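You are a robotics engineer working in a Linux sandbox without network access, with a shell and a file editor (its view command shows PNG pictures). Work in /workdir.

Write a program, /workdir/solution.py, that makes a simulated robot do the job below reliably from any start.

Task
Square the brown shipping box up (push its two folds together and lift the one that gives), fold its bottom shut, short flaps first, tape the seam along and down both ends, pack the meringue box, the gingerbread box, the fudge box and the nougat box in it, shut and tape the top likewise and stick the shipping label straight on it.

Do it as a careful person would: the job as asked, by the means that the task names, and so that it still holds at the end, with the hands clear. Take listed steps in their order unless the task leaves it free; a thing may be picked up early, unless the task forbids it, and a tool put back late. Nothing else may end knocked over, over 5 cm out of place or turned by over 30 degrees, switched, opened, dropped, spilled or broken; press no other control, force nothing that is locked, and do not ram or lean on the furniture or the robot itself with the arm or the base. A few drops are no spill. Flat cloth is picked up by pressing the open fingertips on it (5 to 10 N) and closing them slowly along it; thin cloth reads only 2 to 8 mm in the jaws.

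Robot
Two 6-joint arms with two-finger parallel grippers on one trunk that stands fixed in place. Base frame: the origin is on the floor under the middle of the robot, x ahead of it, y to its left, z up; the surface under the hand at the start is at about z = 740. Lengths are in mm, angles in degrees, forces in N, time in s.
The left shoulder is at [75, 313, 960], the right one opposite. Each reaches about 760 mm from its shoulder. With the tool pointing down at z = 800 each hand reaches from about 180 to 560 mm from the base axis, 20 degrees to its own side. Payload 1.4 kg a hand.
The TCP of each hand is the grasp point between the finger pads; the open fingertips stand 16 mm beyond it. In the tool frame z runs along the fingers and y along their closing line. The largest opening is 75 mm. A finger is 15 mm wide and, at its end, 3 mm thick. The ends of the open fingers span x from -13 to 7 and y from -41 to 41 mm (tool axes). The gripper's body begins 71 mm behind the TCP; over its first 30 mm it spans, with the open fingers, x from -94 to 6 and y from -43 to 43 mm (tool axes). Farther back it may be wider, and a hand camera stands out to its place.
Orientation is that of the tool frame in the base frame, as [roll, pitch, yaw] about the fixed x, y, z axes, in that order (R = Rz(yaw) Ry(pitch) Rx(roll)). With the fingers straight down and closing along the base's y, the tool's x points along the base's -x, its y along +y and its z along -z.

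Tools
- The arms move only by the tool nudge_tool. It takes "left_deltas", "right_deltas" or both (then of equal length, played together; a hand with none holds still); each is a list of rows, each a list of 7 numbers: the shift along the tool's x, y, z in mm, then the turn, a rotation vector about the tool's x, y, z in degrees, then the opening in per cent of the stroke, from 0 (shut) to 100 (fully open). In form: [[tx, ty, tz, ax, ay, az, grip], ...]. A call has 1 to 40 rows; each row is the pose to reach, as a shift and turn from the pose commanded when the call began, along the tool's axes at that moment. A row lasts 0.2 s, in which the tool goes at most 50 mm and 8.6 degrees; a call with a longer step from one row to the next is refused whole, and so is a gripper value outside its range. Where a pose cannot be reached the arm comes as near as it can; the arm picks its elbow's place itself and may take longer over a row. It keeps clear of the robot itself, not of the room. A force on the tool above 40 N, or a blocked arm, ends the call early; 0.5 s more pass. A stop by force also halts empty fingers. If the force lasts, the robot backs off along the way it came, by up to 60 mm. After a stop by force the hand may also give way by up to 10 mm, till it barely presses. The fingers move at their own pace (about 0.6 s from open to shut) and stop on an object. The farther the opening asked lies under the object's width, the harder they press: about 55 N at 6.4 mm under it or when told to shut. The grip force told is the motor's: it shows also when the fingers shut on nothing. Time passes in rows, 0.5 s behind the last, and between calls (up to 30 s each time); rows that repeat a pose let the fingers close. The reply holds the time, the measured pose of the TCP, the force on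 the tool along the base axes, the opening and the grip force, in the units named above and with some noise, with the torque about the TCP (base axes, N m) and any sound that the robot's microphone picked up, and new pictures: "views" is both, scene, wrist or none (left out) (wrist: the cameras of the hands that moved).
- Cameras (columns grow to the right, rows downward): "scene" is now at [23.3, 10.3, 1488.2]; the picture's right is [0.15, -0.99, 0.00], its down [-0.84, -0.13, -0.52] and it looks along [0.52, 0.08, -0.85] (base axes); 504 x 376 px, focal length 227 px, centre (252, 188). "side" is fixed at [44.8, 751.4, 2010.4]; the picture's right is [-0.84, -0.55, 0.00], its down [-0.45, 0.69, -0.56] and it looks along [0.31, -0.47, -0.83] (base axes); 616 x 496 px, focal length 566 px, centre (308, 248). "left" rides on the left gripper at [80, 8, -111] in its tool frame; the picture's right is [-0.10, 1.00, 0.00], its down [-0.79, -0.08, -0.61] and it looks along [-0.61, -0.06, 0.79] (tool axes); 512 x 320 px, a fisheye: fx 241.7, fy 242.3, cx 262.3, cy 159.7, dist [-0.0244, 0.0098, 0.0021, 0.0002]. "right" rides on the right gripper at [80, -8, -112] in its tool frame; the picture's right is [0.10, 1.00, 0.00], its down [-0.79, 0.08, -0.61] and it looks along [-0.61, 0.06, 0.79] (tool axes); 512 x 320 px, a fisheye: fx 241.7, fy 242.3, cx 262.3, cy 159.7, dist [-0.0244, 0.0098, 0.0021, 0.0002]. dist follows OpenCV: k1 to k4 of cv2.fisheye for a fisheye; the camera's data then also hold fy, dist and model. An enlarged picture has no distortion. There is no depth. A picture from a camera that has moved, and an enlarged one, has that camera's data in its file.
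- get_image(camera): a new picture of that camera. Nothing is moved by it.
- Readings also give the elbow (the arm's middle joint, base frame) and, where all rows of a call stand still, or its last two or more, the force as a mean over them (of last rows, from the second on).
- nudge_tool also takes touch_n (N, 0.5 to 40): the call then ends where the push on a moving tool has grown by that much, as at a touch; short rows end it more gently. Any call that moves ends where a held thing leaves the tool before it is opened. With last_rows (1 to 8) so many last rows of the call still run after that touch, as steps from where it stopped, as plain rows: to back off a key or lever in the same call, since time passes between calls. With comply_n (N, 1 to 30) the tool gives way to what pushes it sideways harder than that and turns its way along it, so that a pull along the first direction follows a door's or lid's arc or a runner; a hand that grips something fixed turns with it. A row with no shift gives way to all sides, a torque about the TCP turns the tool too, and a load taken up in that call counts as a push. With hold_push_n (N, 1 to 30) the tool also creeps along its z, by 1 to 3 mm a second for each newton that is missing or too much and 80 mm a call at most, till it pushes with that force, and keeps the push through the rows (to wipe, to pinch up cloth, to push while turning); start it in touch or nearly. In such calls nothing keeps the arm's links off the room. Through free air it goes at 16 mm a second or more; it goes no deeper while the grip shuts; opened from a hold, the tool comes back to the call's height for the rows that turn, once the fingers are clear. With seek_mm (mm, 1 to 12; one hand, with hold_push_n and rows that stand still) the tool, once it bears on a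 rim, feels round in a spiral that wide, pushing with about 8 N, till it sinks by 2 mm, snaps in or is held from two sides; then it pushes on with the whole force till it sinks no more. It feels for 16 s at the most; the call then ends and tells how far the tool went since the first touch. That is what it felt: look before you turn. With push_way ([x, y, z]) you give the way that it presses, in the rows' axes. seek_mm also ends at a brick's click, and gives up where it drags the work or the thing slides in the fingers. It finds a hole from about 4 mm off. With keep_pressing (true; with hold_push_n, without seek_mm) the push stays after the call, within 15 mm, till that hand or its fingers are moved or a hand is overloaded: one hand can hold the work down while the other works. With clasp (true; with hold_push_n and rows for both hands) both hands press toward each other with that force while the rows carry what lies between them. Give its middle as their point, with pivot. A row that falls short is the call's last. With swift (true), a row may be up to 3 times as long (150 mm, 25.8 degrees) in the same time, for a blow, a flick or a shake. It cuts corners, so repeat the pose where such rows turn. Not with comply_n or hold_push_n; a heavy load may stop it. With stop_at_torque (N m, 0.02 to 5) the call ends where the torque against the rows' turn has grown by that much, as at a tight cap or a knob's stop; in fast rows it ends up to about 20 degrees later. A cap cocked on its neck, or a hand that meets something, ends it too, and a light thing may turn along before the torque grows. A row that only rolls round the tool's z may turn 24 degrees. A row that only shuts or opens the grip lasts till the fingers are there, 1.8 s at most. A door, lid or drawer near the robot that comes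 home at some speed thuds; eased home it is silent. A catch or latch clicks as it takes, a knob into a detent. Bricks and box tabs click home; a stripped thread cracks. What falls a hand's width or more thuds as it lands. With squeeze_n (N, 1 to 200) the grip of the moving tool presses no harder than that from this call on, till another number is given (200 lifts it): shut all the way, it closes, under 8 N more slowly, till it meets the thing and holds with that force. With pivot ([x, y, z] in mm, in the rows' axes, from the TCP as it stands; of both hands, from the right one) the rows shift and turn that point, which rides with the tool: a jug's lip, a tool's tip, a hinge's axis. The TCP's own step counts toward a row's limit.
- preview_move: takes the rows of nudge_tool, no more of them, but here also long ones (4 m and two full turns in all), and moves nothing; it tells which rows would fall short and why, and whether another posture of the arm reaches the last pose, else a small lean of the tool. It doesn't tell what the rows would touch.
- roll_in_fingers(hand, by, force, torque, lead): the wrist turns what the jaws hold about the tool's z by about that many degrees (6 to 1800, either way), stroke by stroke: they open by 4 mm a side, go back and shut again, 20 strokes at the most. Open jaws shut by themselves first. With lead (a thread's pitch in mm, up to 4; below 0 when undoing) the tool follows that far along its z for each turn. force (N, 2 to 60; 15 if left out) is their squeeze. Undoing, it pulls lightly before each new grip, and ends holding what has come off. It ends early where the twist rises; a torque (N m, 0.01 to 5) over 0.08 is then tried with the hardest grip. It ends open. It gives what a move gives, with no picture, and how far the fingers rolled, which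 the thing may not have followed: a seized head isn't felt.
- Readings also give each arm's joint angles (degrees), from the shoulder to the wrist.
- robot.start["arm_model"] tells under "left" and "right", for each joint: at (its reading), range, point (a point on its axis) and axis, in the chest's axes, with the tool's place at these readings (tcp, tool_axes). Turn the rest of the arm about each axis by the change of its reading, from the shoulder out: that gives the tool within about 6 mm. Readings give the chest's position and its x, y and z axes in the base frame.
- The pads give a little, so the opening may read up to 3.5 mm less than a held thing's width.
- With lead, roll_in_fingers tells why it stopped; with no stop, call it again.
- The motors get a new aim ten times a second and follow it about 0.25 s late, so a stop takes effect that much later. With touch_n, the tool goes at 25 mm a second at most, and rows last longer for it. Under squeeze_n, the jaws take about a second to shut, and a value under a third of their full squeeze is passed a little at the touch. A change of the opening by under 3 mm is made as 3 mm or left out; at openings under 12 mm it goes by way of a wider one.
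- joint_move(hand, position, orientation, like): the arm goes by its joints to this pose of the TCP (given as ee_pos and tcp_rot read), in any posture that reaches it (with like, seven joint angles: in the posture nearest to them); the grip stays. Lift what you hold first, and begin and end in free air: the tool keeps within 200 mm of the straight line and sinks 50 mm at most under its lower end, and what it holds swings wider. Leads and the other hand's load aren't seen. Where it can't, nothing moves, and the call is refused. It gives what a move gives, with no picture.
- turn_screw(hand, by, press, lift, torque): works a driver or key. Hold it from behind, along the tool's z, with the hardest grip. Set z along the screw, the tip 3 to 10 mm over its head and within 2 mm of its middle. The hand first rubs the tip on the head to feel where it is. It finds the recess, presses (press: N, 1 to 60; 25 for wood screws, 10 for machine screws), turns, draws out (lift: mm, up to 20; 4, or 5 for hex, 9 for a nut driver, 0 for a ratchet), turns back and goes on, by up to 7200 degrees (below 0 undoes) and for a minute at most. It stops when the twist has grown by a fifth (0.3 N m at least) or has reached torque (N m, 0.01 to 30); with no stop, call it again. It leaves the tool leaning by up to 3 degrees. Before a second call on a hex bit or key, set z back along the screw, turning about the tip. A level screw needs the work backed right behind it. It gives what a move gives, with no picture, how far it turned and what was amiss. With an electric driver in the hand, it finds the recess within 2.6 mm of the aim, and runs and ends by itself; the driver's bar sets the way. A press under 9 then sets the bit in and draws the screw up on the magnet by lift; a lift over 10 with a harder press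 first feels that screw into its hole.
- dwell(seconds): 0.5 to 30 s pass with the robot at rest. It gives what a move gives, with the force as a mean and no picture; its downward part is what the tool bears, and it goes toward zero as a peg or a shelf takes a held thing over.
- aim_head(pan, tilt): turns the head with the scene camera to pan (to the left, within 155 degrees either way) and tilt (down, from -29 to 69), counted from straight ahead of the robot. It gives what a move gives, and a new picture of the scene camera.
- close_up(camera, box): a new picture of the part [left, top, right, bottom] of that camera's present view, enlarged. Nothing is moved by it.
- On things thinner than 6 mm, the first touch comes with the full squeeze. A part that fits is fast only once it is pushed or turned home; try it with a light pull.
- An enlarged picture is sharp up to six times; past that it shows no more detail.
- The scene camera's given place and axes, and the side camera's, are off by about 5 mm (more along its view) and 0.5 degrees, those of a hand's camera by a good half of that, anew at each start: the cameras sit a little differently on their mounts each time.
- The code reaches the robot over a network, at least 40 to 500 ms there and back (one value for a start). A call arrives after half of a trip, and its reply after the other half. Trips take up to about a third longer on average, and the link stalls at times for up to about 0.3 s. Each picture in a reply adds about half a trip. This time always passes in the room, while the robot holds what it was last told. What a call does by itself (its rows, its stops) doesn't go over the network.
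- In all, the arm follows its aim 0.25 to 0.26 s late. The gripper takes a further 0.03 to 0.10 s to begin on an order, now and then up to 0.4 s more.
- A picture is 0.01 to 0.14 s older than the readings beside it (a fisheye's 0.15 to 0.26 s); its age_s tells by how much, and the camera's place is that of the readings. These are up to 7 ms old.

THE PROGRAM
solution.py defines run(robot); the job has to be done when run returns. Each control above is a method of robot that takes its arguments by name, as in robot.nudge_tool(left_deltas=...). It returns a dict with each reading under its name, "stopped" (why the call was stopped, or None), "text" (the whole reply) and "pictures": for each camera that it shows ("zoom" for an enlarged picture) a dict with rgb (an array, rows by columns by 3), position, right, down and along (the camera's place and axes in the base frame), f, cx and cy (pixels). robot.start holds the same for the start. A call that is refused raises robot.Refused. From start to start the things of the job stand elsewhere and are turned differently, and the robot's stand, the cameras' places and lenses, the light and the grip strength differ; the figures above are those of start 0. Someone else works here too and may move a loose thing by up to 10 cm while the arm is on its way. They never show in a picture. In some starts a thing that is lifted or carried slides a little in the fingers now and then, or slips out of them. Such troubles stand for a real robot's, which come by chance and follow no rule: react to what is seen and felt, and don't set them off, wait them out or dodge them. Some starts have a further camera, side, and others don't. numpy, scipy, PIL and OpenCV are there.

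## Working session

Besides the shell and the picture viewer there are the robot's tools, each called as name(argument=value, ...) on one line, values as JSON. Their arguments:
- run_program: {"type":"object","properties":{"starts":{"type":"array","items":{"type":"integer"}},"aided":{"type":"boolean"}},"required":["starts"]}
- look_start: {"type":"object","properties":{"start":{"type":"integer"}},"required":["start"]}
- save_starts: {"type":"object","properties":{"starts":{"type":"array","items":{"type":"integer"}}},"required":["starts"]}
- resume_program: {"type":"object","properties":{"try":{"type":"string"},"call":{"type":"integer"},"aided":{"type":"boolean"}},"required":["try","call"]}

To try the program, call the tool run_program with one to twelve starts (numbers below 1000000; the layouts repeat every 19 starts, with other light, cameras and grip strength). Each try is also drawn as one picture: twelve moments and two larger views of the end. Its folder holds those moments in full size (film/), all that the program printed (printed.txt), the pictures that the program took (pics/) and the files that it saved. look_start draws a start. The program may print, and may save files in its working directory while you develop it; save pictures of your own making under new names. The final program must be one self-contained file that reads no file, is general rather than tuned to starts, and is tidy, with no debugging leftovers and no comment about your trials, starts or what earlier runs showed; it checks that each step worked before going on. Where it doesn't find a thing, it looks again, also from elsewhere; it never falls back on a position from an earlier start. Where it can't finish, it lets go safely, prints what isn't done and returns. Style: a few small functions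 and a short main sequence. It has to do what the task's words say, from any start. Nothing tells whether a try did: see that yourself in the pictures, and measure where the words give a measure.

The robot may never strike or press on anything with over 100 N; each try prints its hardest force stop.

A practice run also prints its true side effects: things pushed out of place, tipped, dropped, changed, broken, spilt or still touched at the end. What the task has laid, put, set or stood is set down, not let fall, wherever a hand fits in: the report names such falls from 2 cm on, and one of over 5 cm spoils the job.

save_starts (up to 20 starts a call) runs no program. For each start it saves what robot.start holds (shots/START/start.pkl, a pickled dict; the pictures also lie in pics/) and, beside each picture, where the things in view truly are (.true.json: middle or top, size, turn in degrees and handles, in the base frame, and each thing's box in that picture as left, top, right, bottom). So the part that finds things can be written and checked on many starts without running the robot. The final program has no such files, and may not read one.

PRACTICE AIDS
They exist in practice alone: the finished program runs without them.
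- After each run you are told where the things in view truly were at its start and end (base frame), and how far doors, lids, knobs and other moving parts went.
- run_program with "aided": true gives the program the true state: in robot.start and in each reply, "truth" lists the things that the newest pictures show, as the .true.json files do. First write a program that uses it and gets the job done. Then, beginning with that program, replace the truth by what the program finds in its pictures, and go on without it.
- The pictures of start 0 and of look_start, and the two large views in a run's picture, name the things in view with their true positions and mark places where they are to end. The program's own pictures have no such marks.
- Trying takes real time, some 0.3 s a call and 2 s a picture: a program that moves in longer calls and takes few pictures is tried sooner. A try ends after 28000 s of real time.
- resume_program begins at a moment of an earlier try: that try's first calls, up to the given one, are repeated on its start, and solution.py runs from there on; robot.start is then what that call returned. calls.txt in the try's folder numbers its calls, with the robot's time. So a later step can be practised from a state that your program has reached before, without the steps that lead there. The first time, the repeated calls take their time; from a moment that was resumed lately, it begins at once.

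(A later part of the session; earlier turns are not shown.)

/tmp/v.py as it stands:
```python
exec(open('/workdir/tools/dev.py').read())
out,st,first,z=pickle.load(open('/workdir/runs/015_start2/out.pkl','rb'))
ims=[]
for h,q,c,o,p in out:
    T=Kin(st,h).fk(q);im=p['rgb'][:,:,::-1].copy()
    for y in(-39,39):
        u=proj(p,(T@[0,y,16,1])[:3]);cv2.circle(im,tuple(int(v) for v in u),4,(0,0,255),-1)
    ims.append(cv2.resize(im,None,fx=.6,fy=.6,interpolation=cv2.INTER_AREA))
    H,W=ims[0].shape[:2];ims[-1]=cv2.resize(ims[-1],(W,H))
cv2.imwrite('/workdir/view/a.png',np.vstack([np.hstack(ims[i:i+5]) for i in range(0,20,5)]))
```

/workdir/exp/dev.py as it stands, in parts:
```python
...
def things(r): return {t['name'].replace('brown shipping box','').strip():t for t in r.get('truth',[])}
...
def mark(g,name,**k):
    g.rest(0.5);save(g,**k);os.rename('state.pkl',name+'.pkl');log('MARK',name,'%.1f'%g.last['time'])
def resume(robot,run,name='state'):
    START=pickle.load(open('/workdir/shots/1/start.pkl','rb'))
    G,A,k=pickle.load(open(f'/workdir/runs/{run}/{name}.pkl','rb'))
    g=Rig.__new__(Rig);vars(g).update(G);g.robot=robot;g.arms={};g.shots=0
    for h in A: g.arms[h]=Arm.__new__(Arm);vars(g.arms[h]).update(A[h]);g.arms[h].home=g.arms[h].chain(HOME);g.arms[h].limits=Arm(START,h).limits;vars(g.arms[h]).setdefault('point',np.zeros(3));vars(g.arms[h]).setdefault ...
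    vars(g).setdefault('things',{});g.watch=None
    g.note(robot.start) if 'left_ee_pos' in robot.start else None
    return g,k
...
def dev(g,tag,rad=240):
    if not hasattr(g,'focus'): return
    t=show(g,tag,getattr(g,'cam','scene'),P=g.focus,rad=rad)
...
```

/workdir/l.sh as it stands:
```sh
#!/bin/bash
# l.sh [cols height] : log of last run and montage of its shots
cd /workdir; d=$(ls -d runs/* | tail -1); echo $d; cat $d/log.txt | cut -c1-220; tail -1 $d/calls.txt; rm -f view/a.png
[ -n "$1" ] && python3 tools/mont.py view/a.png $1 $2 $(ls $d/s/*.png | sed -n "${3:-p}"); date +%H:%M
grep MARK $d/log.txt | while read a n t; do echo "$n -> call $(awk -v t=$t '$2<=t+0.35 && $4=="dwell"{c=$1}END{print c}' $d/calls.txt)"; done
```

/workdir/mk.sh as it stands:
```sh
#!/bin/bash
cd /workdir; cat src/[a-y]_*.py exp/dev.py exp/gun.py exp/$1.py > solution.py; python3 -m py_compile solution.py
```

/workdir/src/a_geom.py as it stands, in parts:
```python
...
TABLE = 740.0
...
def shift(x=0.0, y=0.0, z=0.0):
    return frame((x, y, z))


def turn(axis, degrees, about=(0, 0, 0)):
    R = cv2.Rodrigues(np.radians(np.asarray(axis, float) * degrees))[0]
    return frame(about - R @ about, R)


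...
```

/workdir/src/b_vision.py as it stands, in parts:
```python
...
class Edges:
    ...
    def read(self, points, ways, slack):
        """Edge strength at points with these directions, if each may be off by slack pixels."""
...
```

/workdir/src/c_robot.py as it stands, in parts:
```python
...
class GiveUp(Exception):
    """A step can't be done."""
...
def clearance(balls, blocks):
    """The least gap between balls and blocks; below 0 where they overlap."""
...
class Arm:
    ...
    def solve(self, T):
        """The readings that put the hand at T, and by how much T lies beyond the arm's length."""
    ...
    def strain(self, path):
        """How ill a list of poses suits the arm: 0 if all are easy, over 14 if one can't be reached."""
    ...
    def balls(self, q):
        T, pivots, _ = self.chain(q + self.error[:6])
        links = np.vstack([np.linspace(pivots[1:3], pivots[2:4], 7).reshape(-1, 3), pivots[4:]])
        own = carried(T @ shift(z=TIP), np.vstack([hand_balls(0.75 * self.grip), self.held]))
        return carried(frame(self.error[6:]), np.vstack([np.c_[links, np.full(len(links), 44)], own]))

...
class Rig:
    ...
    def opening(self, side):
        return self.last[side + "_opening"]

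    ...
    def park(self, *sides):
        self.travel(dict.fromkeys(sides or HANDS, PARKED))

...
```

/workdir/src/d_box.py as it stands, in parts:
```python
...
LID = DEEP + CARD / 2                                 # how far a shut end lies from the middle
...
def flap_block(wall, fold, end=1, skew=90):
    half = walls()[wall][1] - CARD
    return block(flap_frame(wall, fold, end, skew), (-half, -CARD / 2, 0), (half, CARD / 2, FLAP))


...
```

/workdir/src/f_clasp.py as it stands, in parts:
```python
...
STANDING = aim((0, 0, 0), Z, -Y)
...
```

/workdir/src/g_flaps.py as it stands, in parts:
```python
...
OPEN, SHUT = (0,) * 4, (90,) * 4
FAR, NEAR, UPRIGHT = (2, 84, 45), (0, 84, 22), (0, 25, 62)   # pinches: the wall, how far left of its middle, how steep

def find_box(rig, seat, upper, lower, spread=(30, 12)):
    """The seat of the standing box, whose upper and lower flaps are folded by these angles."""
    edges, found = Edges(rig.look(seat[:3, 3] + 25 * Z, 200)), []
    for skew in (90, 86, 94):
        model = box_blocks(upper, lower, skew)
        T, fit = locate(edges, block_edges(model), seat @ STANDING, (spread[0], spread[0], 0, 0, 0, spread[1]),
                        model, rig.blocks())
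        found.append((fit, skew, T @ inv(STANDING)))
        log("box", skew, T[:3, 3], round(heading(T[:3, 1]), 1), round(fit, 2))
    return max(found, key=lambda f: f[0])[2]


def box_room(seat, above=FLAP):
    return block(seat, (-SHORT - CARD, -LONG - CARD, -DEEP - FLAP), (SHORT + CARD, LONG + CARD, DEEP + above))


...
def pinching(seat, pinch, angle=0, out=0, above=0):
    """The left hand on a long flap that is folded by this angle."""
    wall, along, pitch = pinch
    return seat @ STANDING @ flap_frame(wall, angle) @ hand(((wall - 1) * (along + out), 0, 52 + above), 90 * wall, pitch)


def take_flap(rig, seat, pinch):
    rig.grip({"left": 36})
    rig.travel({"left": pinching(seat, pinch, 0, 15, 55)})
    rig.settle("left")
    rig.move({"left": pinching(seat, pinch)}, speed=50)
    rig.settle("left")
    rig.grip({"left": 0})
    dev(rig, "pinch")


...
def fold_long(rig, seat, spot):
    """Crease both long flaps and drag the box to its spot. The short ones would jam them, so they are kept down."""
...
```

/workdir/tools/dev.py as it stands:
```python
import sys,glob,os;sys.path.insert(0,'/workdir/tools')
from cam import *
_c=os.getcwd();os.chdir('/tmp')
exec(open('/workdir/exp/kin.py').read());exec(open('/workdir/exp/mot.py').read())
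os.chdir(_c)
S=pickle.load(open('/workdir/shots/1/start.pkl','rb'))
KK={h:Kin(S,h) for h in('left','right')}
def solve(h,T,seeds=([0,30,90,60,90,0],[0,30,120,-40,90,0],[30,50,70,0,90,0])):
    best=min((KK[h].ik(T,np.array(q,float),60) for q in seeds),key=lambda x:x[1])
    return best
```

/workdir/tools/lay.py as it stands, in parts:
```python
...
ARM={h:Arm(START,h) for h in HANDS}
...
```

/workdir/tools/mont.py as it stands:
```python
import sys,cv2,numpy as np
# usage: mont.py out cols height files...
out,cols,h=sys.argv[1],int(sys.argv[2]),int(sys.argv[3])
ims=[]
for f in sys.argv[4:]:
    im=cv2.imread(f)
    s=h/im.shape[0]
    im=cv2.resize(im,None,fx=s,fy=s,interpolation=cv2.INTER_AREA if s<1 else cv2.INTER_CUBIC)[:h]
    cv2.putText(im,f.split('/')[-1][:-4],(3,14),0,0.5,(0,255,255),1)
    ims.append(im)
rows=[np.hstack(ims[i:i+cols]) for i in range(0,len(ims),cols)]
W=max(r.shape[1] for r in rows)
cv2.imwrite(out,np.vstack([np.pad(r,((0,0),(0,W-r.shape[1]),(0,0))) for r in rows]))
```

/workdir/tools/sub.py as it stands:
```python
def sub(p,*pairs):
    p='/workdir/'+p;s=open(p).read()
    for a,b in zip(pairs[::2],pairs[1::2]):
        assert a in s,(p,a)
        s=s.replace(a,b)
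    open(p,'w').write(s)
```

```bash
cd /workdir && cat src/h_gun.py src/i_tape.py src/j_pack.py exp/dev.py exp/gun.py
```

```text
# ---------------------------------------------------------------- the tape gun

# The gun's frame lies in the middle of its handle: x toward the roller, z up as it lies on the table.
ROLL, ROLLER, GUN_LEVEL = np.array([121.0, 24, 0]), np.array([229.0, -34, 0]), TABLE + 29

GUN_BALLS = np.array([(-48, 0, 0, 22), (-10, 0, 0, 22), (30, 0, 0, 22), (*ROLL, 60), (185, -10, 0, 36), (*ROLLER, 28)])
CARRY, WIELD = hand((38, 0, -10), 0, 72), hand((45, 0, -10), 0, 88, 180)   # the right hand's grasps
VISE = turn(X, 180) @ hand((0, 0, -10), 0, 90, 180)                         # the left hand's, from the other side
SWAP = aim((330, 0, 1130), -Y, X)                                           # where the grasp is changed


def ring(middle, radius, count=24):
    points = [middle + radius * level(angle) for angle in np.linspace(0, 360, count + 1)]
    return list(zip(points, points[1:]))


def gun_model():
    """The gun's edges, and blocks that fill it."""
    handle = block(np.eye(4), (-64, -11, -16), (64, 11, 16))
    solids = [block(frame(middle) @ turn(Z, angle), (-0.9 * radius, -0.37 * radius, -24),
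                    (0.9 * radius, 0.37 * radius, 24))
              for middle, radius in ((ROLL, 54), (ROLLER, 12)) for angle in (0, 45, 90, 135)]
    lines = ring(ROLL + 24 * Z, 54) + ring(ROLL + 24 * Z, 38) + ring(ROLL - 24 * Z, 54) + ring(ROLLER + 25 * Z, 12, 8)
    return block_edges([handle]) + lines, solids + [handle]


def find_gun(rig, guess, spread, others=()):
    lines, solids = gun_model()
    T, fit = locate(Edges(rig.look(at(guess, 85 * X), 190)), lines, guess, spread, solids, rig.blocks() + list(others))
    log("gun", T[:3, 3], round(heading(T[:3, 0]), 1), round(fit, 2), "rel", (inv(guess) @ T)[:3, 3], rotvec(inv(guess) @ T))
    return T


def bear_gun(arm, grasp):
    T = inv(grasp)
    arm.load, arm.point, arm.held = (at(T, (100, 8, 0)), 5.3), at(T, ROLLER), carried(T, GUN_BALLS)


def empty(arm):
    arm.load, arm.point, arm.held = (FREE, 0.0), FREE, np.zeros((0, 4))


def hand_over(rig, giver, held, grasp):
    """Let the other hand take the gun in the air; returns its grasp."""
    taker, gun = OTHER[giver], rig.pose(giver) @ inv(held)
    rig.grip({taker: 52})
    rig.travel({taker: gun @ grasp @ shift(z=-65)})
    rig.settle(taker)
    rig.move({taker: gun @ grasp}, speed=50)
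    rig.settle(taker)
    rig.grip({taker: 0})
    log(inv(grasp) @ held @ inv(rig.pose(giver)) @ rig.pose(taker) @ (0, 0, 0, 1))
    empty(rig.arms[giver])
    bear_gun(rig.arms[taker], grasp)
    rig.ease({side: rig.goal(side) for side in HANDS})
    rig.grip({giver: 52})
    rig.move({giver: rig.goal(giver) @ shift(z=-65)}, speed=80)
    rig.settle(taker)
    return grasp


def regrasp(rig, held, grasp):
    """Change the right hand's grasp of the gun, with the left hand for a vise."""
    rig.travel({"right": SWAP @ held})
    rig.settle("right")
    grasp = hand_over(rig, "left", hand_over(rig, "right", held, VISE), grasp)
    rig.park("left")
    return grasp


def take_gun(rig, gun):
    rig.grip({"right": 50})
    rig.travel({"right": shift(z=110) @ gun @ CARRY})
    rig.move({"right": shift(z=45) @ gun @ CARRY})
    rig.settle("right")
    rig.move({"right": gun @ CARRY}, speed=50)
    rig.settle("right")
    rig.grip({"right": 0})
    bear_gun(rig.arms["right"], CARRY)
    rig.ease({"right": [shift(z=20) @ gun @ CARRY, shift(-15, 0, 120) @ gun @ CARRY]})
    dev(rig, "lifted")


def check_grasp(rig, grasp):
    """The grasp as the head sees it."""
    rig.rest()
    grasp = inv(find_gun(rig, rig.pose("right") @ inv(grasp), (9, 3, 6, 0, 8, 2))) @ rig.pose("right")
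    bear_gun(rig.arms["right"], grasp)
    return grasp


def put_gun(rig, home, grasp):
    rig.travel({"right": shift(z=110) @ home @ grasp})
    rig.move({"right": shift(z=22) @ home @ grasp}, speed=100)
    rig.settle("right")
    rig.move({"right": home @ grasp}, speed=25)
    empty(rig.arms["right"])
    rig.ease({"right": home @ grasp})
    rig.rest()
    rig.grip({"right": 50})
    rig.move({"right": shift(z=90) @ home @ grasp}, speed=100)
    dev(rig, "put")

# ---------------------------------------------------------------- taping

# A seam frame lies on the middle of the seam: x toward the end nearer the robot, z up.
END, RIM = LONG + CARD, 12.0     # where the end walls are, and the roller's radius


def taping(seam, s, z, slope):
    """The gun's frame with its roller at (s, z) and its handle rising at this slope behind it."""
    return seam @ aim((s, 0, z), Y, (-cos(slope), 0, -sin(slope))) @ frame(-ROLLER)


def hold_shut(rig, seat):
    """Press both long flaps down with the left hand's two fingers."""
    holder = seat @ hand((0, 72, LID), -90, 45)
    aside = frame(-5 * seat[:3, 0])
    rig.grip({"left": 72})
    rig.travel({"left": aside @ shift(z=85) @ holder})
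    rig.settle("left")
    rig.move({"left": aside @ shift(z=45) @ holder}, speed=40)
    rig.move({"left": shift(z=20) @ holder}, speed=40, push={"left": -10 * Z})
    dev(rig, "half")
    rig.arms["left"].grip = 82
    rig.reach({"left": holder}, {"left": -15 * Z}, most=4)
    dev(rig, "shut")


def tape(rig, seat, grasp):
    seam = seat @ shift(z=LID) @ turn(Z, 90)

    def roll(s, z, slope, ahead=0, down=0, within=4, speed=40):
        rig.reach({"right": taping(seam, s, z, slope) @ grasp}, {"right": seam[:3, :3] @ (ahead, 0, -down)},
                  within=within, speed=speed)
        a = rig.arms["right"]
        log((s, z, slope, ahead, down), at(inv(seam) @ rig.pose("right"), a.point), "trim", seam[:3, :3].T @ a.trim,
            "L", at(inv(seam), rig.pose("left")[:3, 3]), [l for l in rig.last["text"].splitlines() if "heard" in l])

    wall = END + RIM
    rig.travel({"right": taping(seam, -wall - 35, 10, 97) @ grasp})
    hold_shut(rig, seat)
    roll(-wall - 14, -70, 97, within=2)
    roll(-wall - 1, -70, 97)
    for z in (-70, -55, -40, -25, -12):
        roll(-wall, z, 97, 8, speed=25)
    show(rig, "wall1", "side", P=at(seam, (-100, 0, -20)), rad=150)
    roll(-wall, -6, 97, 6)
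    roll(-wall - 1, -6, 97, 0.01)
    roll(-wall - 2, 20, 97, within=3)
    roll(-99, 18, 97, within=2)
    for down in (2, 5, 8):
        roll(-99, RIM, 97, 0, down, within=2)
    for s, slope in ((-85, 92), (-55, 83), (-20, 72)):
        roll(s, RIM, slope, 0, 8)
    dev(rig, "mid")
    rig.ease({"left": [rig.goal("left"), shift(z=25) @ rig.goal("left") @ shift(z=-40)]})
    rig.park("left")
    for s, slope in ((15, 62), (50, 55), (80, 50), (100, 47)):
        roll(s, RIM, slope, 0, 8)
    dev(rig, "top")
    rig.grip({"left": 0})
    presser = seat @ hand((68, 15, LID + 2), -160, 45, -60)
    rig.travel({"left": shift(z=45) @ presser})
    rig.settle("left")
    rig.move({"left": presser}, speed=40)
    rig.reach({"left": presser}, {"left": -20 * Z}, most=4)
    dev(rig, "press")
    roll(106, RIM, 47, 0, 6)
    roll(106, RIM + 1, 47, 0, 0.01)
    roll(wall + 8, RIM + 2, 47, within=3)
    roll(wall + 6, -15, 47, within=2)
    for ahead in (2, 5, 8):
        roll(wall, -15, 47, -ahead, within=2)
    show(rig, "wall2", "side", P=at(seam, (100, 0, -20)), rad=150)
    for z in (-30, -45, -66):
        roll(wall, z, 47, -8, speed=25)
    dev(rig, "down")
    for slope in (53, 59):
        roll(wall, -66, slope, -6)
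    roll(wall + 30, -66, 60)
    roll(wall + 30, 40, 60)
    rig.ease({"left": [presser, shift(z=45) @ presser]})
    rig.park("left")
    dev(rig, "off")

# ---------------------------------------------------------------- packing

# For each sweet box its size, the hand that packs it, and how far to the side of the seam it goes.
SWEETS = {"meringue box": ((100, 50, 42), "left", 29), "gingerbread box": ((105, 48, 34), "left", -29),
          "fudge box": ((75, 45, 30), "right", 28), "nougat box": ((80, 40, 28), "right", -28)}
FLOOR, BRIM = 2 * CARD - LID, DEEP + FLAP              # heights in the seat of the open box


def sweet_block(T, size):
    return block(T, (-size[0] / 2, -size[1] / 2, 0), (size[0] / 2, size[1] / 2, size[2]))


def take_sweet(rig, name, place):
    """Pick a sweet box up from its place on the table; returns the grasp."""
    size, side, _ = SWEETS[name]
    grasp = lambda pitch: hand((size[0] / 2 - 34, 0, max(size[2] - 19, 12)), 0, pitch)
    rig.grip({side: size[1] + 24})
    pitch, way = rig.easiest(side, [(pitch, way) for pitch in (57, 63, 51, 70, 45, 78, 39) for way in (0, 180)],
                             lambda o: [shift(z=z) @ place @ turn(Z, o[1]) @ grasp(o[0]) for z in (0, 90)],
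                             [b for other, b in rig.things.items() if other != name])
    T = place @ turn(Z, way) @ grasp(pitch)
    rig.travel({side: shift(z=90) @ T})
    rig.move({side: shift(z=32) @ T})
    rig.settle(side)
    rig.move({side: T}, 50)
    rig.settle(side)
    rig.grip({side: 0}, squeeze=22)
    rig.rest()
    dev(rig, "grip %.1f" % rig.opening(side))
    rig.things.pop(name)
    rig.arms[side].held = carried(inv(grasp(pitch)), np.array([(x, 0, size[2] / 2, 30) for x in (-28, 0, 28)]))
    rig.move({side: shift(z=90) @ T}, 100)
    return grasp(pitch)


def stow(rig, name, grasp, seat):
    """Set a held sweet box down in the far half of the box; the slanting hand only just fits in."""
    size, side, row = SWEETS[name]
    base, arm = seat @ turn(Z, -90 * WAYS[side]), rig.arms[side]
    pitch = np.clip(-np.degrees(np.arcsin(grasp[2, 2])), 53, 63)
    ends = at(hand((0, 0, 0), 0, pitch) @ inv(grasp), [(-size[0] / 2, 0, 0), (size[0] / 2, 0, 0)])

    def pose(height, back=0, slant=0):
        T = base @ hand((68 - 1.1 * (pitch - 57) - back, row, height - ends[:, 2].min()), 0, pitch)
        return turn(np.cross(T[:3, 3] - arm.pivots[0], Z) * (1, 1, 0) / 450, slant, T[:3, 3]) @ T

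    slant = rig.easiest(side, (0, 5, 10, 15, 20), lambda slant: [pose(BRIM + 20, 20, slant)])
    way = [pose(BRIM + 20, 20, slant), pose(BRIM - 45, 4, slant / 3), pose(BRIM - 110), pose(FLOOR + 12)]
    rig.travel({side: way[0]})
    rig.settle(side)
    dev(rig, "over")
    for T in way[1:]:
        rig.move({side: T}, 60)
        rig.settle(side)
        dev(rig, "in")
    rig.move({side: pose(FLOOR - 2)}, 25)
    rig.rest()
    dev(rig, "down")
    rig.grip({side: size[1] + 9})
    empty(arm)
    rig.move({side: way[2::-1]}, 80)
    dev(rig, "out")

# ---- dev helpers
import pickle,os
np.set_printoptions(precision=1,suppress=True,linewidth=200)
LOG=open('log.txt','w')
def log(*a): print(*a,file=LOG,flush=True)
def things(r): return {t['name'].replace('brown shipping box','').strip():t for t in r.get('truth',[])}
def show(g,tag,cam='side',P=None,rad=230):
    if P is None: r=g.robot.get_image(camera=cam)
    else:
        p=g.side if cam=='side' else g.camera;P=np.array(P,float);size=np.array(p['rgb'].shape[1::-1])
        half=np.minimum(size/size[1]*rad*scale(p,P),size/2).astype(int);m=np.clip(project(p,P),half,size-half).astype(int)
        r=g.robot.close_up(camera=cam,box=np.r_[m-half,m+half].tolist())
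    g.shots=getattr(g,'shots',0)+1;os.makedirs('s',exist_ok=True)
    cv2.imwrite('s/%02d_%s.png'%(g.shots,tag.split()[0]),list(r['pictures'].values())[0]['rgb'][:,:,::-1])
    t=things(r)
    log(tag,'|',' '.join(f"{''.join(w[0] for w in k.split())}={v['now']:.0f}" for k,v in sorted(t.items()) if 'now' in v and abs(v['now']-(90 if 'wall' in k or ('bottom' in k and getattr(g,'top',0)) else 0))>1.6),'| in',t.get('inside',{}).get('top'),t.get('inside',{}).get('yaw'),'| tips',g.pose('left')[:3,3],g.pose('right')[:3,3])
    u=t.get(getattr(g,'watch',None))
    if u: log('     ',{k:v for k,v in u.items() if k in('centre','yaw','tilt','handles','foot_top_z')},'Fr',g.last['right_force'],g.opening('right'))
    new=[k for k in t if 'tape' in k and k!='red tape gun']
    for k in new: log('     ',t[k])
    return t
def save(g,**k):
    pickle.dump(({n:v for n,v in vars(g).items() if n not in('robot','arms')},{h:vars(a) for h,a in g.arms.items()},k),open('state.pkl','wb'))
def mark(g,name,**k):
    g.rest(0.5);save(g,**k);os.rename('state.pkl',name+'.pkl');log('MARK',name,'%.1f'%g.last['time'])
def resume(robot,run,name='state'):
    START=pickle.load(open('/workdir/shots/1/start.pkl','rb'))
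    G,A,k=pickle.load(open(f'/workdir/runs/{run}/{name}.pkl','rb'))
    g=Rig.__new__(Rig);vars(g).update(G);g.robot=robot;g.arms={};g.shots=0
    for h in A: g.arms[h]=Arm.__new__(Arm);vars(g.arms[h]).update(A[h]);g.arms[h].home=g.arms[h].chain(HOME);g.arms[h].limits=Arm(START,h).limits;vars(g.arms[h]).setdefault('point',np.zeros(3));vars(g.arms[h]).setdefault('load',(np.zeros(3),0.));vars(g.arms[h]).setdefault('held',np.zeros((0,4)));vars(g.arms[h]).setdefault('trim',np.zeros(3))
    vars(g).setdefault('things',{});g.watch=None
    g.note(robot.start) if 'left_ee_pos' in robot.start else None
    return g,k
def lowest(T,op=0):
    return min(at(T,finger_corners(s,op))[:,2].min() for s in(-1,1))
def touch(g,h,T,op=0):
    a=g.arms[h];T=shift(z=TABLE-lowest(T,op))@T
    g.move({h:shift(z=14)@T});g.settle(h);g.move({h:shift(z=-12)@T},speed=30);g.rest()
    q=a.read-(a.goal-a.read)/6;dz=TABLE-lowest(a.pose(q),op);log('touch',h,'dz',dz,g.pose(h)[:3,3]-T[:3,3],g.last[h+'_force'])
    g.move({h:shift(z=14)@T},speed=60);a.error[8]+=dz
def st(g,h,tag=''):
    a=g.arms[h];G=g.goal(h)[:3,3]
    log(tag,h[0],'goal',G,'is',g.pose(h)[:3,3]-G,'told',a.pose(a.told)[:3,3]-G,'F',np.array(g.last[h+'_force']))
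def preview(g,h,Ts):
    a=g.arms[h];base=inv(a.chain(a.told)[0]);q=a.goal;rows=[]
    for T in Ts:
        q,m=a.solve(T)
        if m>2: return None
        D=base@a.chain(q)[0];rows.append([*D[:3,3].tolist(),*rotvec(D).tolist(),a.grip])
    return g.robot.preview_move(**{h+'_deltas':rows})
def leaning(tip,yaw,tilt,pitch):
    return turn(level(yaw),tilt,np.array(tip,float))@hand(tip,yaw,pitch)
def creep(g,h,T,n):
    A=g.goal(h)
    for i in range(n): g.move({h:between(A,T,(i+1)/n)},speed=20);g.settle(h)
def dev(g,tag,rad=240):
    if not hasattr(g,'focus'): return
    t=show(g,tag,getattr(g,'cam','scene'),P=g.focus,rad=rad)
UN=[0]
def unreach(*a):
    UN[0]+=1
    if UN[0]<4 or UN[0]%20==0: log('UNREACH',UN[0],*a)
def gun_at(S,s,z,e): return S@frame((s,0,z),np.array([[-cos(e),0,-sin(e)],[-sin(e),0,cos(e)],[0,1,0]]).T)@frame(-ROLLER)
class Stroke:
    def __init__(s,g,S,B): s.g,s.S,s.B,s.trim=g,S,B,np.zeros(3);s.a=g.arms['right']
    def where(s): return at(inv(s.S)@s.g.pose('right'),s.a.point)
    def go(s,u,z,e,fu=0,fz=0,tol=4,speed=40,cam=None,tries=4):
        g,S,a=s.g,s.S,s.a;F=S[:3,:3]@(fu,0,fz);P=np.eye(3)-(np.outer(unit(F),unit(F)) if F.any() else 0)
        heard=[]
        for i in range(tries):
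            g.move({'right':gun_at(S,u,z,e)@s.B},speed=speed,push={'right':F+s.trim})
            heard+=[l for l in g.last['text'].splitlines() if 'heard' in l]
            J=a.jacobian(a.goal,a.point);K=inv(J*np.degrees(1/STIFFNESS)@J.T+np.eye(3))
            miss=P@at(a.pose(a.goal)-a.pose(a.read),a.point)
            s.trim=s.trim+0.7*P@K@miss;s.trim*=min(1,6/np.linalg.norm(s.trim))
            if np.linalg.norm(miss)<tol: break
        log((u,z,e,fu,fz),i,'roller',s.where(),'trim',S[:3,:3].T@s.trim,'F',S[:3,:3].T@g.last['right_force'],heard)
        if cam: show(g,'s%d_z%d_e%d'%(u,z,e),cam,P=at(S,(np.clip(u,-100,100),0,-20)),rad=120)
```

```bash
cd /workdir && for e in e8 e18 e20 e21 e38 e39 e40 e41; do echo "#### $e"; cat exp/$e.py; done; cat tools/lay.py tools/v.py
```

```text
#### e8
def run(robot):
    g=Rig(robot);g.side=robot.start['pictures'].get('side')
    for h in HANDS: g.anchor(h)
    g.swing({h:PARKED for h in HANDS})
    g.camera=g.note(robot.aim_head(pan=0,tilt=55))['pictures']['scene']
    B=box_blocks(skew=2);L=block_edges(B)
    T,s=locate(Edges(g.look((430,-30,TABLE),300)),L,aim((400,-30,TABLE+6.8),-X,-Y),(170,0,170,0,45,0),B);log(T[:3,3],s)
    p=g.look(T[:3,3],165)
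    T2,s=locate(Edges(p),L,T,(12,18,12,1,1,1),B);log(T2[:3,3],rotvec(inv(T)@T2),s)
    g.camera_error=shift(z=TABLE+6.8-T2[2,3]);T2=g.camera_error@T2
    V={}
    for h in HANDS:
        V[h]=show_fingers(g,h);fit_arm(g.arms[h],V[h])
    z=[g.look([470,y,750],250) for y in(350,0,-350)]
    pickle.dump((V,robot.start,p,z),open('out.pkl','wb'))
    g.rest();save(g,box=T2)
#### e18
def run(robot):
    g,k=resume(robot,'017_start1');B=k['box'];c=B[:3,3];F=shift(c[0],c[1],TABLE)@turn(Z,heading(B[:3,0])+90);g.focus=c+70*Z
    g.grip({'left':0})
    prise(g,F)
    g.swing({'left':PARKED});dev(g,'after')
    F=find_flat(g,F,200,(50,15))
    erect(g,F)
    g.swing({h:PARKED for h in HANDS});g.rest(5);dev(g,'end');save(g,bench=F)
#### e20
def run(robot):
    g,k=resume(robot,'042_start1');F=k['bench'];g.focus=np.array([450,20,880.]);g.cam='side'
    B=box_blocks(skew=93)
    T,s=locate(Edges(g.look((460,20,820),190)),block_edges(B),F@shift(y=-66)@lying(93),(50,0,50,0,15,0),B);log(T[:3,3],s)
    seat=frame(T[:3,3])@turn(Z,heading(T[:3,0])+90)
    upend(g,seat@shift(-33),shift(475,0,TABLE+164)@turn(Z,22),185)
    g.swing({h:PARKED for h in HANDS});g.cam='scene';dev(g,'end');save(g)
#### e21
def run(robot):
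    g,k=resume(robot,'046_start1');g.focus=np.array([465,0,930.]);g.cam='scene'
    seat=find_box(g,shift(475,0,TABLE+131)@turn(Z,22),OPEN,OPEN)
    fold_short(g,seat)
    g.swing({h:PARKED for h in HANDS});dev(g,'end')
    seat=find_box(g,seat,(0,90,0,90),OPEN);save(g,seat=seat)
#### e38
def run(robot):
    g,k=resume(robot,'048_start1');g.focus=np.array([455,10,930.]);g.cam='scene'
    spot=shift(445,20,871)@turn(Z,68);g.things['box']=box_room(k['seat'])
    fold_long(g,k['seat'],spot);g.things['box']=box_room(spot,60)
    g.park();dev(g,'end')
    seat=find_box(g,spot,(45,88,53,88),OPEN);g.things['box']=box_room(seat,60);mark(g,'long',seat=seat)
    G=find_gun(g,shift(385,-220,GUN_LEVEL),(30,30,0,0,0,15));f=g.focus;del g.focus
    take_gun(g,G)
    B=regrasp(g,CARRY,WIELD);g.rest()
    T=find_gun(g,g.pose('right')@inv(B),(6,3,6,0,8,2));B=inv(T)@g.pose('right');bear_gun(g.arms['right'],B)
    g.focus=f;mark(g,'wield',seat=seat,B=B,home=G)
    tape(g,seat,B)
    g.travel({'right':turn(Z,-40,(60,-300,0))@SWAP@B})
    show(g,'end','scene',P=seat[:3,3],rad=130);show(g,'endS','side',P=seat[:3,3],rad=130)
    mark(g,'taped',seat=seat,B=B,home=G)
#### e39
def run(robot):
    g,k=resume(robot,'076_start1','taped');seat=k['seat'];g.cam='scene';del g.focus
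    B=check_grasp(g,regrasp(g,k['B'],CARRY));g.focus=np.array([470,-200,800.]);g.watch='red tape gun'
    put_gun(g,k['home'],B);g.watch=None;g.park();g.focus=np.array([445,15,880.]);g.cam='side'
    seat=find_box(g,seat,SHUT,OPEN);g.things['box']=box_room(seat,CARD);mark(g,'home',seat=seat,home=k['home'])
    spot=shift(445,15,TABLE+55)@turn(Z,67)
    turn_over(g,seat,spot);g.things['box']=box_room(spot);g.park();g.cam='scene';dev(g,'end')
    seat=find_box(g,spot,OPEN,SHUT);g.things['box']=box_room(seat);mark(g,'over',seat=seat,home=k['home'])
#### e40
def run(robot):
    g,k=resume(robot,'077_start1','over');g.cam='scene';g.focus=np.array([420,10,860.])
    seat=find_box(g,shift(z=-2.5)@k['seat'],OPEN,SHUT);P=shift(400,15,TABLE+LID)@turn(Z,15)
    pinch(g,seat,0);drag(g,seat,P,0);g.things['box']=box_room(P);g.park()
    seat=find_box(g,P,OPEN,SHUT);g.things['box']=box_room(seat)
    I={'meringue box':(409,338,-168),'gingerbread box':(401,509,-46),'fudge box':(491,-370,93),'nougat box':(379,-408,130)}
    I={n:shift(x-14,y-4,TABLE)@turn(Z,a) for n,(x,y,a) in I.items()}
    for n in I:
        sz=SWEETS[n][0];B=[sweet_block(np.eye(4),sz)]
        T,f=locate(Edges(g.look(I[n][:3,3],100)),block_edges(B),I[n],(15,15,0,0,0,8),B);log(n,T[:3,3]-I[n][:3,3],f);I[n]=T
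        g.things[n]=sweet_block(T,sz)
    mark(g,'P',seat=seat,home=k['home'],I=I)
    for n in I:
        g.watch=n;G=take_sweet(g,n,I[n]);stow(g,n,G,seat);g.park(SWEETS[n][1]);dev(g,'packed')
    g.watch=None;seat=find_box(g,seat,OPEN,SHUT);mark(g,'packed',seat=seat,home=k['home'])
#### e41
def run(robot):
    g,k=resume(robot,'078_start1','packed');g.cam='scene';g.focus=np.array([420,20,860.]);g.top=1
    seat=k['seat'];g.things['box']=box_room(seat)
    fold_short(g,seat);g.park()
    seat=find_box(g,seat,(0,80,0,80),SHUT);mark(g,'short',seat=seat,home=k['home'])
    spot=shift(440,18,seat[2,3])@turn(Z,67)
    fold_long(g,seat,spot);g.things['box']=box_room(spot,60)
    g.park();dev(g,'end')
    seat=find_box(g,spot,(43,88,53,88),SHUT);g.things['box']=box_room(seat,60);mark(g,'long',seat=seat,home=k['home'])
    G=find_gun(g,k['home'],(30,30,0,0,0,15))
    take_gun(g,G)
    B=check_grasp(g,regrasp(g,CARRY,WIELD));mark(g,'wield',seat=seat,B=B,home=k['home'])
    tape(g,seat,B)
    B=check_grasp(g,regrasp(g,B,CARRY));put_gun(g,k['home'],B);g.park()
    seat=find_box(g,seat,SHUT,SHUT);g.things['box']=box_room(seat,CARD)
    show(g,'end','scene',P=seat[:3,3],rad=130);show(g,'endS','side',P=seat[:3,3],rad=130)
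    mark(g,'taped',seat=seat)
exec(open('/workdir/tools/v.py').read())
def log(*a): pass
FL={0:(466,5,-29),1:(478,100,0),2:(366,55,7),3:(444,-25,11),4:(378,-50,0),5:(374,-71,28),6:(359,-114,-29),7:(514,104,-13),8:(426,-157,13),9:(438,53,-34),10:(271,66,8),11:(428,50,0),12:(447,-40,16),13:(347,32,-1),14:(466,-9,17),15:(428,50,0),16:(486,-31,-4),17:(469,-58,16),18:(378,50,0)}
def truth(n):
    T={}
    for f in glob.glob(f'/workdir/shots/{n}/pics/*.true.json'):
        d=json.load(open(f))
        for t in (d if isinstance(d,list) else d['things']): T[t['name']]=t
    return T
START=pickle.load(open('/workdir/shots/1/start.pkl','rb'))
ARM={h:Arm(START,h) for h in HANDS}
def bench(n): return shift(*FL[n][:2],TABLE)@turn(Z,FL[n][2])
import glob,pickle,sys,time,json,os
for f in sorted(glob.glob('/workdir/src/[a-y]_*.py')): exec(compile(open(f).read(),f,'exec'))
np.set_printoptions(precision=1,suppress=True,linewidth=200)
def loadpic(f):
    p=json.load(open(f[:-4]+'.json'));p={k:(np.array(v) if isinstance(v,list) else v) for k,v in p.items()};p['rgb']=cv2.imread(f)[:,:,::-1].copy();return p
def draw(p,lines,T=np.eye(4),blocks=(),im=None,k=1,col=(0,255,0)):
    if im is None: im=cv2.resize(p['rgb'][:,:,::-1],None,fx=k,fy=k,interpolation=cv2.INTER_CUBIC)
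    P,_=dotted(lines,4);P=at(T,P);P=P[~hidden(p,P,[(T@B,h) for B,h in blocks])]
    for u in (project(p,P)+.5)*k-.5:
        if 0<=u[0]<im.shape[1]-1 and 0<=u[1]<im.shape[0]-1: im[int(u[1]+.5),int(u[0]+.5)]=col
    return im
def sheet(ims,cols,f='/workdir/view/a.png'):
    H=max(i.shape[0] for i in ims);W=max(i.shape[1] for i in ims);ims=[np.pad(i,((0,H-i.shape[0]),(0,W-i.shape[1]),(0,0))) for i in ims]
    ims+=[ims[0]*0]*(-len(ims)%cols);cv2.imwrite(f,np.vstack([np.hstack(ims[i:i+cols]) for i in range(0,len(ims),cols)]))
def things(r): return {t['name'].replace('brown shipping box','').strip():t for t in r.get('truth',[])}
```

```bash
cd /workdir
for d in runs/*; do printf "%s %s %s  %s\n" $d $(stat -c %w $d | cut -c12-19) $(stat -c %y $d/calls.txt 2>/dev/null | cut -c12-19) "$(tail -1 $d/calls.txt | cut -c1-30)"; done | sed -n '1,22p;70,80p'; nproc; free -g; ps aux --sort=-%cpu | head -5
```

```text
runs/002_start1 06:18:51 00:00:00  7 3.5 s close_up
runs/003_start1 06:21:03 00:00:00  9 9.2 s close_up
runs/004_start1 06:22:09 00:00:00  10 8.2 s close_up
runs/005_start1 06:24:02 00:00:00  24 45.8 s dwell
runs/006_start1 06:27:29 00:00:00  18 19.6 s close_up
runs/007_start1 06:29:58 00:00:00  52 69.0 s close_up
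runs/008_start1 06:32:17 00:00:00  39 41.6 s close_up
runs/009_start1 06:34:31 00:00:00  30 33.5 s close_up
runs/010_start1 06:36:25 00:00:00  30 33.0 s close_up
runs/011_start1 06:39:04 00:00:00  30 38.5 s close_up
runs/012_start1 06:40:55 00:00:00  67 88.7 s close_up
runs/013_start1 06:43:57 00:00:00  97 202.9 s get_image
runs/013_start20 06:43:58 00:00:00  97 207.7 s get_image
runs/013_start39 06:43:57 00:00:00  97 169.4 s get_image
runs/014_start1 06:49:53 00:00:00  189 515.2 s dwell
runs/014_start20 06:49:54 00:00:00  189 520.2 s dwell
runs/015_start1 07:19:35 00:00:00  69 146.4 s close_up
runs/015_start2 07:19:35 00:00:00  69 143.4 s close_up
runs/015_start3 07:19:34 00:00:00  69 131.3 s close_up
runs/016_start3 07:25:06 00:00:00  279 354.4 s close_up
runs/017_start1 07:36:12 00:00:00  72 135.9 s dwell
runs/018_start1 07:39:21 00:00:00  121 201.7 s nudge_tool
runs/066_start1 10:44:03 00:00:00  273 523.5 s close_up
runs/067_start1 10:50:16 00:00:00  288 547.1 s close_up
runs/068_start1 10:56:04 00:00:00  276 537.0 s close_up
runs/069_start1 11:02:24 00:00:00  280 543.1 s close_up
runs/070_start1 11:07:08 00:00:00  271 533.2 s close_up
runs/071_start1 11:11:40 00:00:00  343 666.1 s close_up
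runs/072_start1 11:17:58 00:00:00  488 906.5 s close_up
runs/073_start1 11:27:51 00:00:00  451 848.4 s preview_move
runs/074_start1 11:36:25 00:00:00  362 677.6 s preview_move
runs/075_start1 11:38:11 00:00:00  357 675.8 s get_image
runs/076_start1 11:40:55 00:00:00  474 905.9 s dwell
2
               total        used        free      shared  buff/cache   available
Mem:               3           0           3           0           0           3
Swap:              0           0           0
USER       PID %CPU %MEM    VSZ   RSS TTY      STAT START   TIME COMMAND
root         1  0.3  0.3  65908 13588 ?        S<Ll 06:14   1:12 /process_api --firecracker-init --addr 0.0.0.0:2024 --max-ws-buffer-size 32768 --block-local-connections --log-vsock-port 5002 --control-vsock-port 5001 --listen-vsock-port 2024 --tcp-readiness-only --auth-required
root      9103  0.1  0.0      0     0 ?        I    12:46   0:00 [kdamond.0]
root      8132  0.0  0.0      0     0 ?        I    11:32   0:00 [kworker/1:0-events]
```

```bash
cd /workdir && cat > /tmp/p1.py <<'E'
exec(open('/workdir/tools/lay.py').read())
a=ARM['left'];a.grip=0
for z in (131,LID):
  for cy in (-25,20):
    seat=shift(405,cy,TABLE+z)@turn(Z,15)
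    for wall in (2,0):
      opp=[(seat@STANDING@T,h) for T,h in [flap_block(2-wall,0 if wall==2 else 90)]]
      print('z',z,'cy',cy,'wall',wall)
      for along,pitch in ((84,22),(84,30),(90,30),(94,34),(94,38)):
        p=(wall,along,pitch)
        print('  ',p,' '.join('%d:%.0f/%.0f'%(g,a.strain(pinching(seat,p,g)),clearance(a.balls(a.solve(pinching(seat,p,g))[0]),opp)) for g in (0,50,54,58,62,66,70,74,78)))
E
python3 /tmp/p1.py
```

```text
z 131 cy -25 wall 2
   (2, 84, 22) 0:0/134 50:0/28 54:0/20 58:0/16 62:0/13 66:0/10 70:0/9 74:5/9 78:12/8
   (2, 84, 30) 0:0/132 50:0/14 54:0/10 58:0/3 62:0/-2 66:0/-5 70:0/-7 74:1/-7 78:9/-7
   (2, 90, 30) 0:0/135 50:0/19 54:0/12 58:0/6 62:0/2 66:0/-0 70:0/-1 74:1/-1 78:10/-1
   (2, 94, 34) 0:0/136 50:0/15 54:0/10 58:0/2 62:0/-2 66:0/-5 70:0/-6 74:0/-6 78:8/-6
   (2, 94, 38) 0:0/135 50:0/7 54:0/4 58:0/-1 62:0/-6 66:0/-11 70:0/-14 74:0/-14 78:6/-14
z 131 cy -25 wall 0
   (0, 84, 22) 0:0/92 50:0/40 54:0/36 58:1/31 62:3/27 66:4/22 70:6/18 74:7/12 78:9/5
   (0, 84, 30) 0:0/93 50:0/40 54:0/35 58:0/31 62:2/26 66:4/22 70:6/17 74:8/12 78:10/5
   (0, 90, 30) 0:0/93 50:0/40 54:0/35 58:0/31 62:2/26 66:4/22 70:6/17 74:8/12 78:10/6
   (0, 94, 34) 0:0/93 50:0/40 54:0/35 58:0/31 62:1/26 66:2/21 70:4/17 74:8/13 78:18/6
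   (0, 94, 38) 0:0/93 50:0/40 54:0/35 58:0/31 62:0/26 66:5/21 70:13/17 74:21/13 78:30/6
z 131 cy 20 wall 2
   (2, 84, 22) 0:0/134 50:0/28 54:0/20 58:0/16 62:0/13 66:0/10 70:2/9 74:6/9 78:14/8
   (2, 84, 30) 0:0/132 50:0/14 54:0/10 58:0/3 62:0/-2 66:1/-5 70:3/-7 74:4/-7 78:11/-7
   (2, 90, 30) 0:0/135 50:0/19 54:0/12 58:0/6 62:0/2 66:1/-0 70:3/-1 74:5/-1 78:12/-1
   (2, 94, 34) 0:0/136 50:0/15 54:0/10 58:0/2 62:0/-2 66:2/-5 70:4/-6 74:6/-6 78:11/-6
   (2, 94, 38) 0:0/135 50:0/7 54:0/4 58:0/-1 62:0/-6 66:1/-11 70:3/-14 74:5/-14 78:9/-14
z 131 cy 20 wall 0
   (0, 84, 22) 0:0/92 50:1/40 54:3/36 58:4/31 62:6/27 66:7/22 70:9/18 74:10/12 78:11/5
   (0, 84, 30) 0:0/92 50:0/40 54:0/35 58:0/31 62:2/26 66:3/22 70:9/17 74:17/12 78:26/5
   (0, 90, 30) 0:0/92 50:0/40 54:0/35 58:0/31 62:1/26 66:5/22 70:12/17 74:20/12 78:28/6
   (0, 94, 34) 0:0/93 50:0/40 54:0/35 58:4/31 62:9/26 66:15/21 70:22/17 74:29/13 78:36/6
   (0, 94, 38) 0:0/93 50:0/40 54:5/35 58:11/31 62:16/26 66:22/21 70:28/17 74:35/13 78:41/6
z 52.5 cy -25 wall 2
   (2, 84, 22) 0:0/134 50:0/28 54:0/20 58:7/16 62:13/13 66:20/10 70:26/9 74:32/9 78:38/8
   (2, 84, 30) 0:0/132 50:0/14 54:0/10 58:0/3 62:7/-2 66:14/-5 70:22/-7 74:29/-7 78:35/-7
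   (2, 90, 30) 0:0/135 50:0/19 54:0/12 58:0/6 62:7/2 66:15/-0 70:23/-1 74:30/-1 78:37/-1
   (2, 94, 34) 0:0/136 50:0/15 54:0/10 58:0/2 62:4/-2 66:12/-5 70:21/-6 74:28/-6 78:36/-6
   (2, 94, 38) 0:0/135 50:0/7 54:0/4 58:0/-1 62:0/-6 66:9/-11 70:17/-14 74:26/-14 78:34/-14
z 52.5 cy -25 wall 0
   (0, 84, 22) 0:0/92 50:0/40 54:0/36 58:1/31 62:3/27 66:4/22 70:6/18 74:7/12 78:9/5
   (0, 84, 30) 0:0/93 50:0/40 54:0/35 58:0/31 62:2/26 66:4/22 70:6/17 74:8/12 78:10/5
   (0, 90, 30) 0:0/93 50:0/40 54:0/35 58:0/31 62:2/26 66:4/22 70:6/17 74:8/12 78:10/6
   (0, 94, 34) 0:0/93 50:0/40 54:0/35 58:0/31 62:1/26 66:2/21 70:4/17 74:6/13 78:7/6
   (0, 94, 38) 0:0/93 50:0/40 54:0/35 58:0/31 62:0/26 66:0/21 70:2/17 74:9/13 78:20/6
z 52.5 cy 20 wall 2
   (2, 84, 22) 0:0/134 50:0/28 54:0/20 58:7/16 62:15/13 66:22/10 70:29/9 74:36/9 78:42/8
   (2, 84, 30) 0:0/132 50:0/14 54:0/10 58:0/3 62:9/-2 66:18/-5 70:26/-7 74:35/-7 78:42/-7
   (2, 90, 30) 0:0/135 50:0/19 54:0/12 58:1/6 62:9/2 66:18/-0 70:27/-1 74:36/-1 78:43/-1
   (2, 94, 34) 0:0/136 50:0/15 54:0/10 58:2/2 62:7/-2 66:16/-5 70:26/-6 74:35/-6 78:43/-6
   (2, 94, 38) 0:0/135 50:0/7 54:0/4 58:1/-1 62:3/-6 66:13/-11 70:23/-14 74:33/-14 78:42/-14
z 52.5 cy 20 wall 0
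   (0, 84, 22) 0:0/92 50:1/40 54:3/36 58:4/31 62:6/27 66:7/22 70:9/18 74:10/12 78:11/5
   (0, 84, 30) 0:0/92 50:0/40 54:0/35 58:0/31 62:2/26 66:3/22 70:4/17 74:5/12 78:15/5
   (0, 90, 30) 0:0/92 50:0/40 54:0/35 58:0/31 62:1/26 66:3/22 70:4/17 74:8/12 78:17/6
   (0, 94, 34) 0:0/93 50:0/40 54:0/35 58:0/31 62:0/26 66:2/21 70:10/17 74:17/13 78:26/6
   (0, 94, 38) 0:0/93 50:0/40 54:0/35 58:0/31 62:3/26 66:9/21 70:16/17 74:24/13 78:31/6
```

```bash
cd /workdir && cat > /tmp/ed.py <<'E'
exec(open('tools/sub.py').read())
sub('src/g_flaps.py','(2, 84, 45), (0, 84, 22)','(2, 84, 22), (0, 84, 22)',
'''    return max(found, key=lambda f: f[0])[2]
''','''    fit, _, seat = max(found, key=lambda f: f[0])
    if fit < 0.3:
        raise GiveUp("the box isn't as it should be")
    return seat
''','''    dev(rig, "pinch")''','''    dev(rig, "pinch %.1f" % rig.opening("left"))''')
E
python3 /tmp/ed.py; cat > exp/e42.py <<'E'
def run(robot):
    g,k=resume(robot,'079_start1','short');g.cam='scene';g.focus=np.array([420,20,860.]);g.top=1
    seat=k['seat'];g.things['box']=box_room(seat)
    spot=shift(440,18,seat[2,3])@turn(Z,67)
    fold_long(g,seat,spot);g.things['box']=box_room(spot,60)
    g.park();dev(g,'end')
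    seat=find_box(g,spot,(43,88,53,88),SHUT);g.things['box']=box_room(seat,60);mark(g,'long',seat=seat,home=k['home'])
E
./mk.sh e42
```

```text
(no output)
```

resume_program(try="079_start1", call=805, aided=true)

```text
start 1: the program ran to its end; ended at 1649 s after 63 calls; force stops 0; side effects: none; picture: runs/080_start1/film.png
truly, at the start (base frame, mm): meringue box middle [409.0, 337.0, 761.0], turned -169.0 degrees; brown shipping box inside top [433.0, 180.0, 823.0], turned -90.0 degrees; gingerbread box middle [401.0, 509.0, 757.0], turned -46.0 degrees; fudge box middle [491.0, -370.0, 755.0], turned 93.0 degrees; nougat box middle [379.0, -408.0, 754.0], turned 130.0 degrees; shipping label middle [583.0, 400.0, 815.0], turned -90.0 degrees; short toadstool stem middle [448.0, -570.0, 777.0], turned -90.0 degrees; tall toadstool stem middle [498.0, -620.0, 788.0], turned -90.0 degrees; chocolate fir middle [548.0, -570.0, 795.0], turned -90.0 degrees; red tape gun middle [486.0, -204.0, 769.0], turned -2.0 degrees; short toadstool stem middle [448.0, -670.0, 777.0], turned -90.0 degrees; chocolate fir middle [548.0, -620.0, 795.0], turned -90.0 degrees; cake pillar middle [598.0, -570.0, 801.0], turned -90.0 degrees; drying block middle [523.0, -645.0, 754.0], turned -90.0 degrees; chocolate fir middle [548.0, -670.0, 795.0], turned -90.0 degrees; cake pillar middle [598.0, -620.0, 801.0], turned -90.0 degrees
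truly, at the end (base frame, mm): brown shipping box middle [412.0, -62.0, 792.0], turned 156.0 degrees; meringue box middle [508.0, 25.0, 768.0], turned 153.0 degrees; gingerbread box middle [480.0, -32.0, 764.0], turned -24.0 degrees; fudge box middle [370.0, 17.0, 762.0], turned -26.0 degrees; nougat box middle [398.0, 64.0, 761.0], turned -24.0 degrees; shipping label middle [583.0, 400.0, 815.0], turned -90.0 degrees; short toadstool stem middle [448.0, -570.0, 777.0], turned -90.0 degrees; short toadstool stem middle [448.0, -670.0, 777.0], turned -90.0 degrees; tall toadstool stem middle [498.0, -620.0, 788.0], turned -90.0 degrees; chocolate fir middle [548.0, -570.0, 795.0], turned -90.0 degrees; chocolate fir middle [548.0, -620.0, 795.0], turned -90.0 degrees; drying block middle [523.0, -645.0, 754.0], turned -90.0 degrees; chocolate fir middle [548.0, -670.0, 795.0], turned -90.0 degrees; cake pillar middle [598.0, -570.0, 801.0], turned -90.0 degrees; cake pillar middle [598.0, -620.0, 801.0], turned -90.0 degrees; label feeder middle [609.0, 400.0, 777.0], turned -90.0 degrees
truly, parts that move: brown shipping box right top flap turns from 90 (shut) to 0 (open) degrees: 1.1 at the start, 1.1 to 136.3 on the way, 87.7 at the end; brown shipping box right wall turns from 90 (shut) to 0 (open) degrees: 89.5 at the start, 89.5 to 89.5 on the way, 89.5 at the end; brown shipping box front top flap turns from 90 (shut) to 0 (open) degrees: -1.3 at the start, -1.3 to 69.2 on the way, 39.9 at the end; brown shipping box back top flap turns from 90 (shut) to 0 (open) degrees: 0.1 at the start, 0.1 to 90.3 on the way, 52.5 at the end; brown shipping box right bottom flap turns from 90 (shut) to 0 (open) degrees: 89.7 at the start, 89.7 to 89.7 on the way, 89.7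 at the end; brown shipping box back wall turns from 90 (shut) to 0 (open) degrees: 90.5 at the start, 90.5 to 90.5 on the way, 90.5 at the end; brown shipping box front bottom flap turns from 90 (shut) to 0 (open) degrees: 89.8 at the start, 89.8 to 90 on the way, 90 at the end; brown shipping box left top flap turns from 90 (shut) to 0 (open) degrees: -0.2 at the start, -0.2 to 127.2 on the way, 87 at the end
```

```bash
cd /workdir && ./l.sh 4 300
```

```text
runs/080_start1
hold | ltf=91 rtf=90 | in [416.0, 48.0, 748.0] 102.0 | tips [ 252.5  473.9 1002.5] [381.2  40.1 839.4]
pinch 2.8 | ltf=92 rtf=91 | in [417.0, 48.0, 748.0] 102.0 | tips [467.8 142.7 893.8] [385.1  42.3 839.5]
bent | btf=58 ltf=92 rtf=91 | in [417.0, 48.0, 748.0] 102.0 | tips [421.8 134.6 869.5] [385.5  41.4 838.3]
over | btf=59 ltf=88 rtf=88 | in [417.0, 48.0, 748.0] 102.0 | tips [421.5 134.6 870.2] [441.4  46.1 876.2]
out | btf=61 ltf=88 rtf=88 | in [417.0, 48.0, 748.0] 102.0 | tips [433.8 170.5 962.2] [440.9  45.6 872.2]
flat | btf=90 ltf=90 rtf=90 | in [417.0, 48.0, 748.0] 102.0 | tips [429.2 170.1 958.5] [431.6  36.7 844.1]
pinch 2.5 | btf=90 ltf=90 rtf=90 | in [417.0, 48.0, 748.0] 102.0 | tips [306.6 107.9 894.4] [431.3  36.5 843.5]
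bent | btf=90 ftf=69 ltf=90 rtf=90 | in [417.0, 48.0, 748.0] 102.0 | tips [353.7 119.3 860.2] [430.9  37.  844. ]
rightoff | btf=77 ftf=69 ltf=89 rtf=89 | in [417.0, 48.0, 748.0] 102.0 | tips [353.8 119.1 860.6] [403.5  32.8 949.2]
moved | btf=52 ftf=42 ltf=87 rtf=88 | in [446.0, 13.0, 748.0] 156.0 | tips [339.8   3.8 884.2] [400.8  32.3 950.4]
out | btf=52 ftf=40 ltf=87 rtf=88 | in [446.0, 12.0, 748.0] 156.0 | tips [308.7   9.4 971.9] [401.   32.  951.3]
end |  | in [446.0, 12.0, 748.0] 156.0 | tips [258.  475.4 998.1] [ 250.  -491.9  992.3]
box 90 [433.1   8.9 792.5] 65.6 0.61
box 86 [429.6  10.4 792.5] 65.3 0.53
box 94 [432.6   9.3 792.5] 65.3 0.53
MARK long 1648.7
868 1648.7 s dwell
12:54
long -> call 868
```

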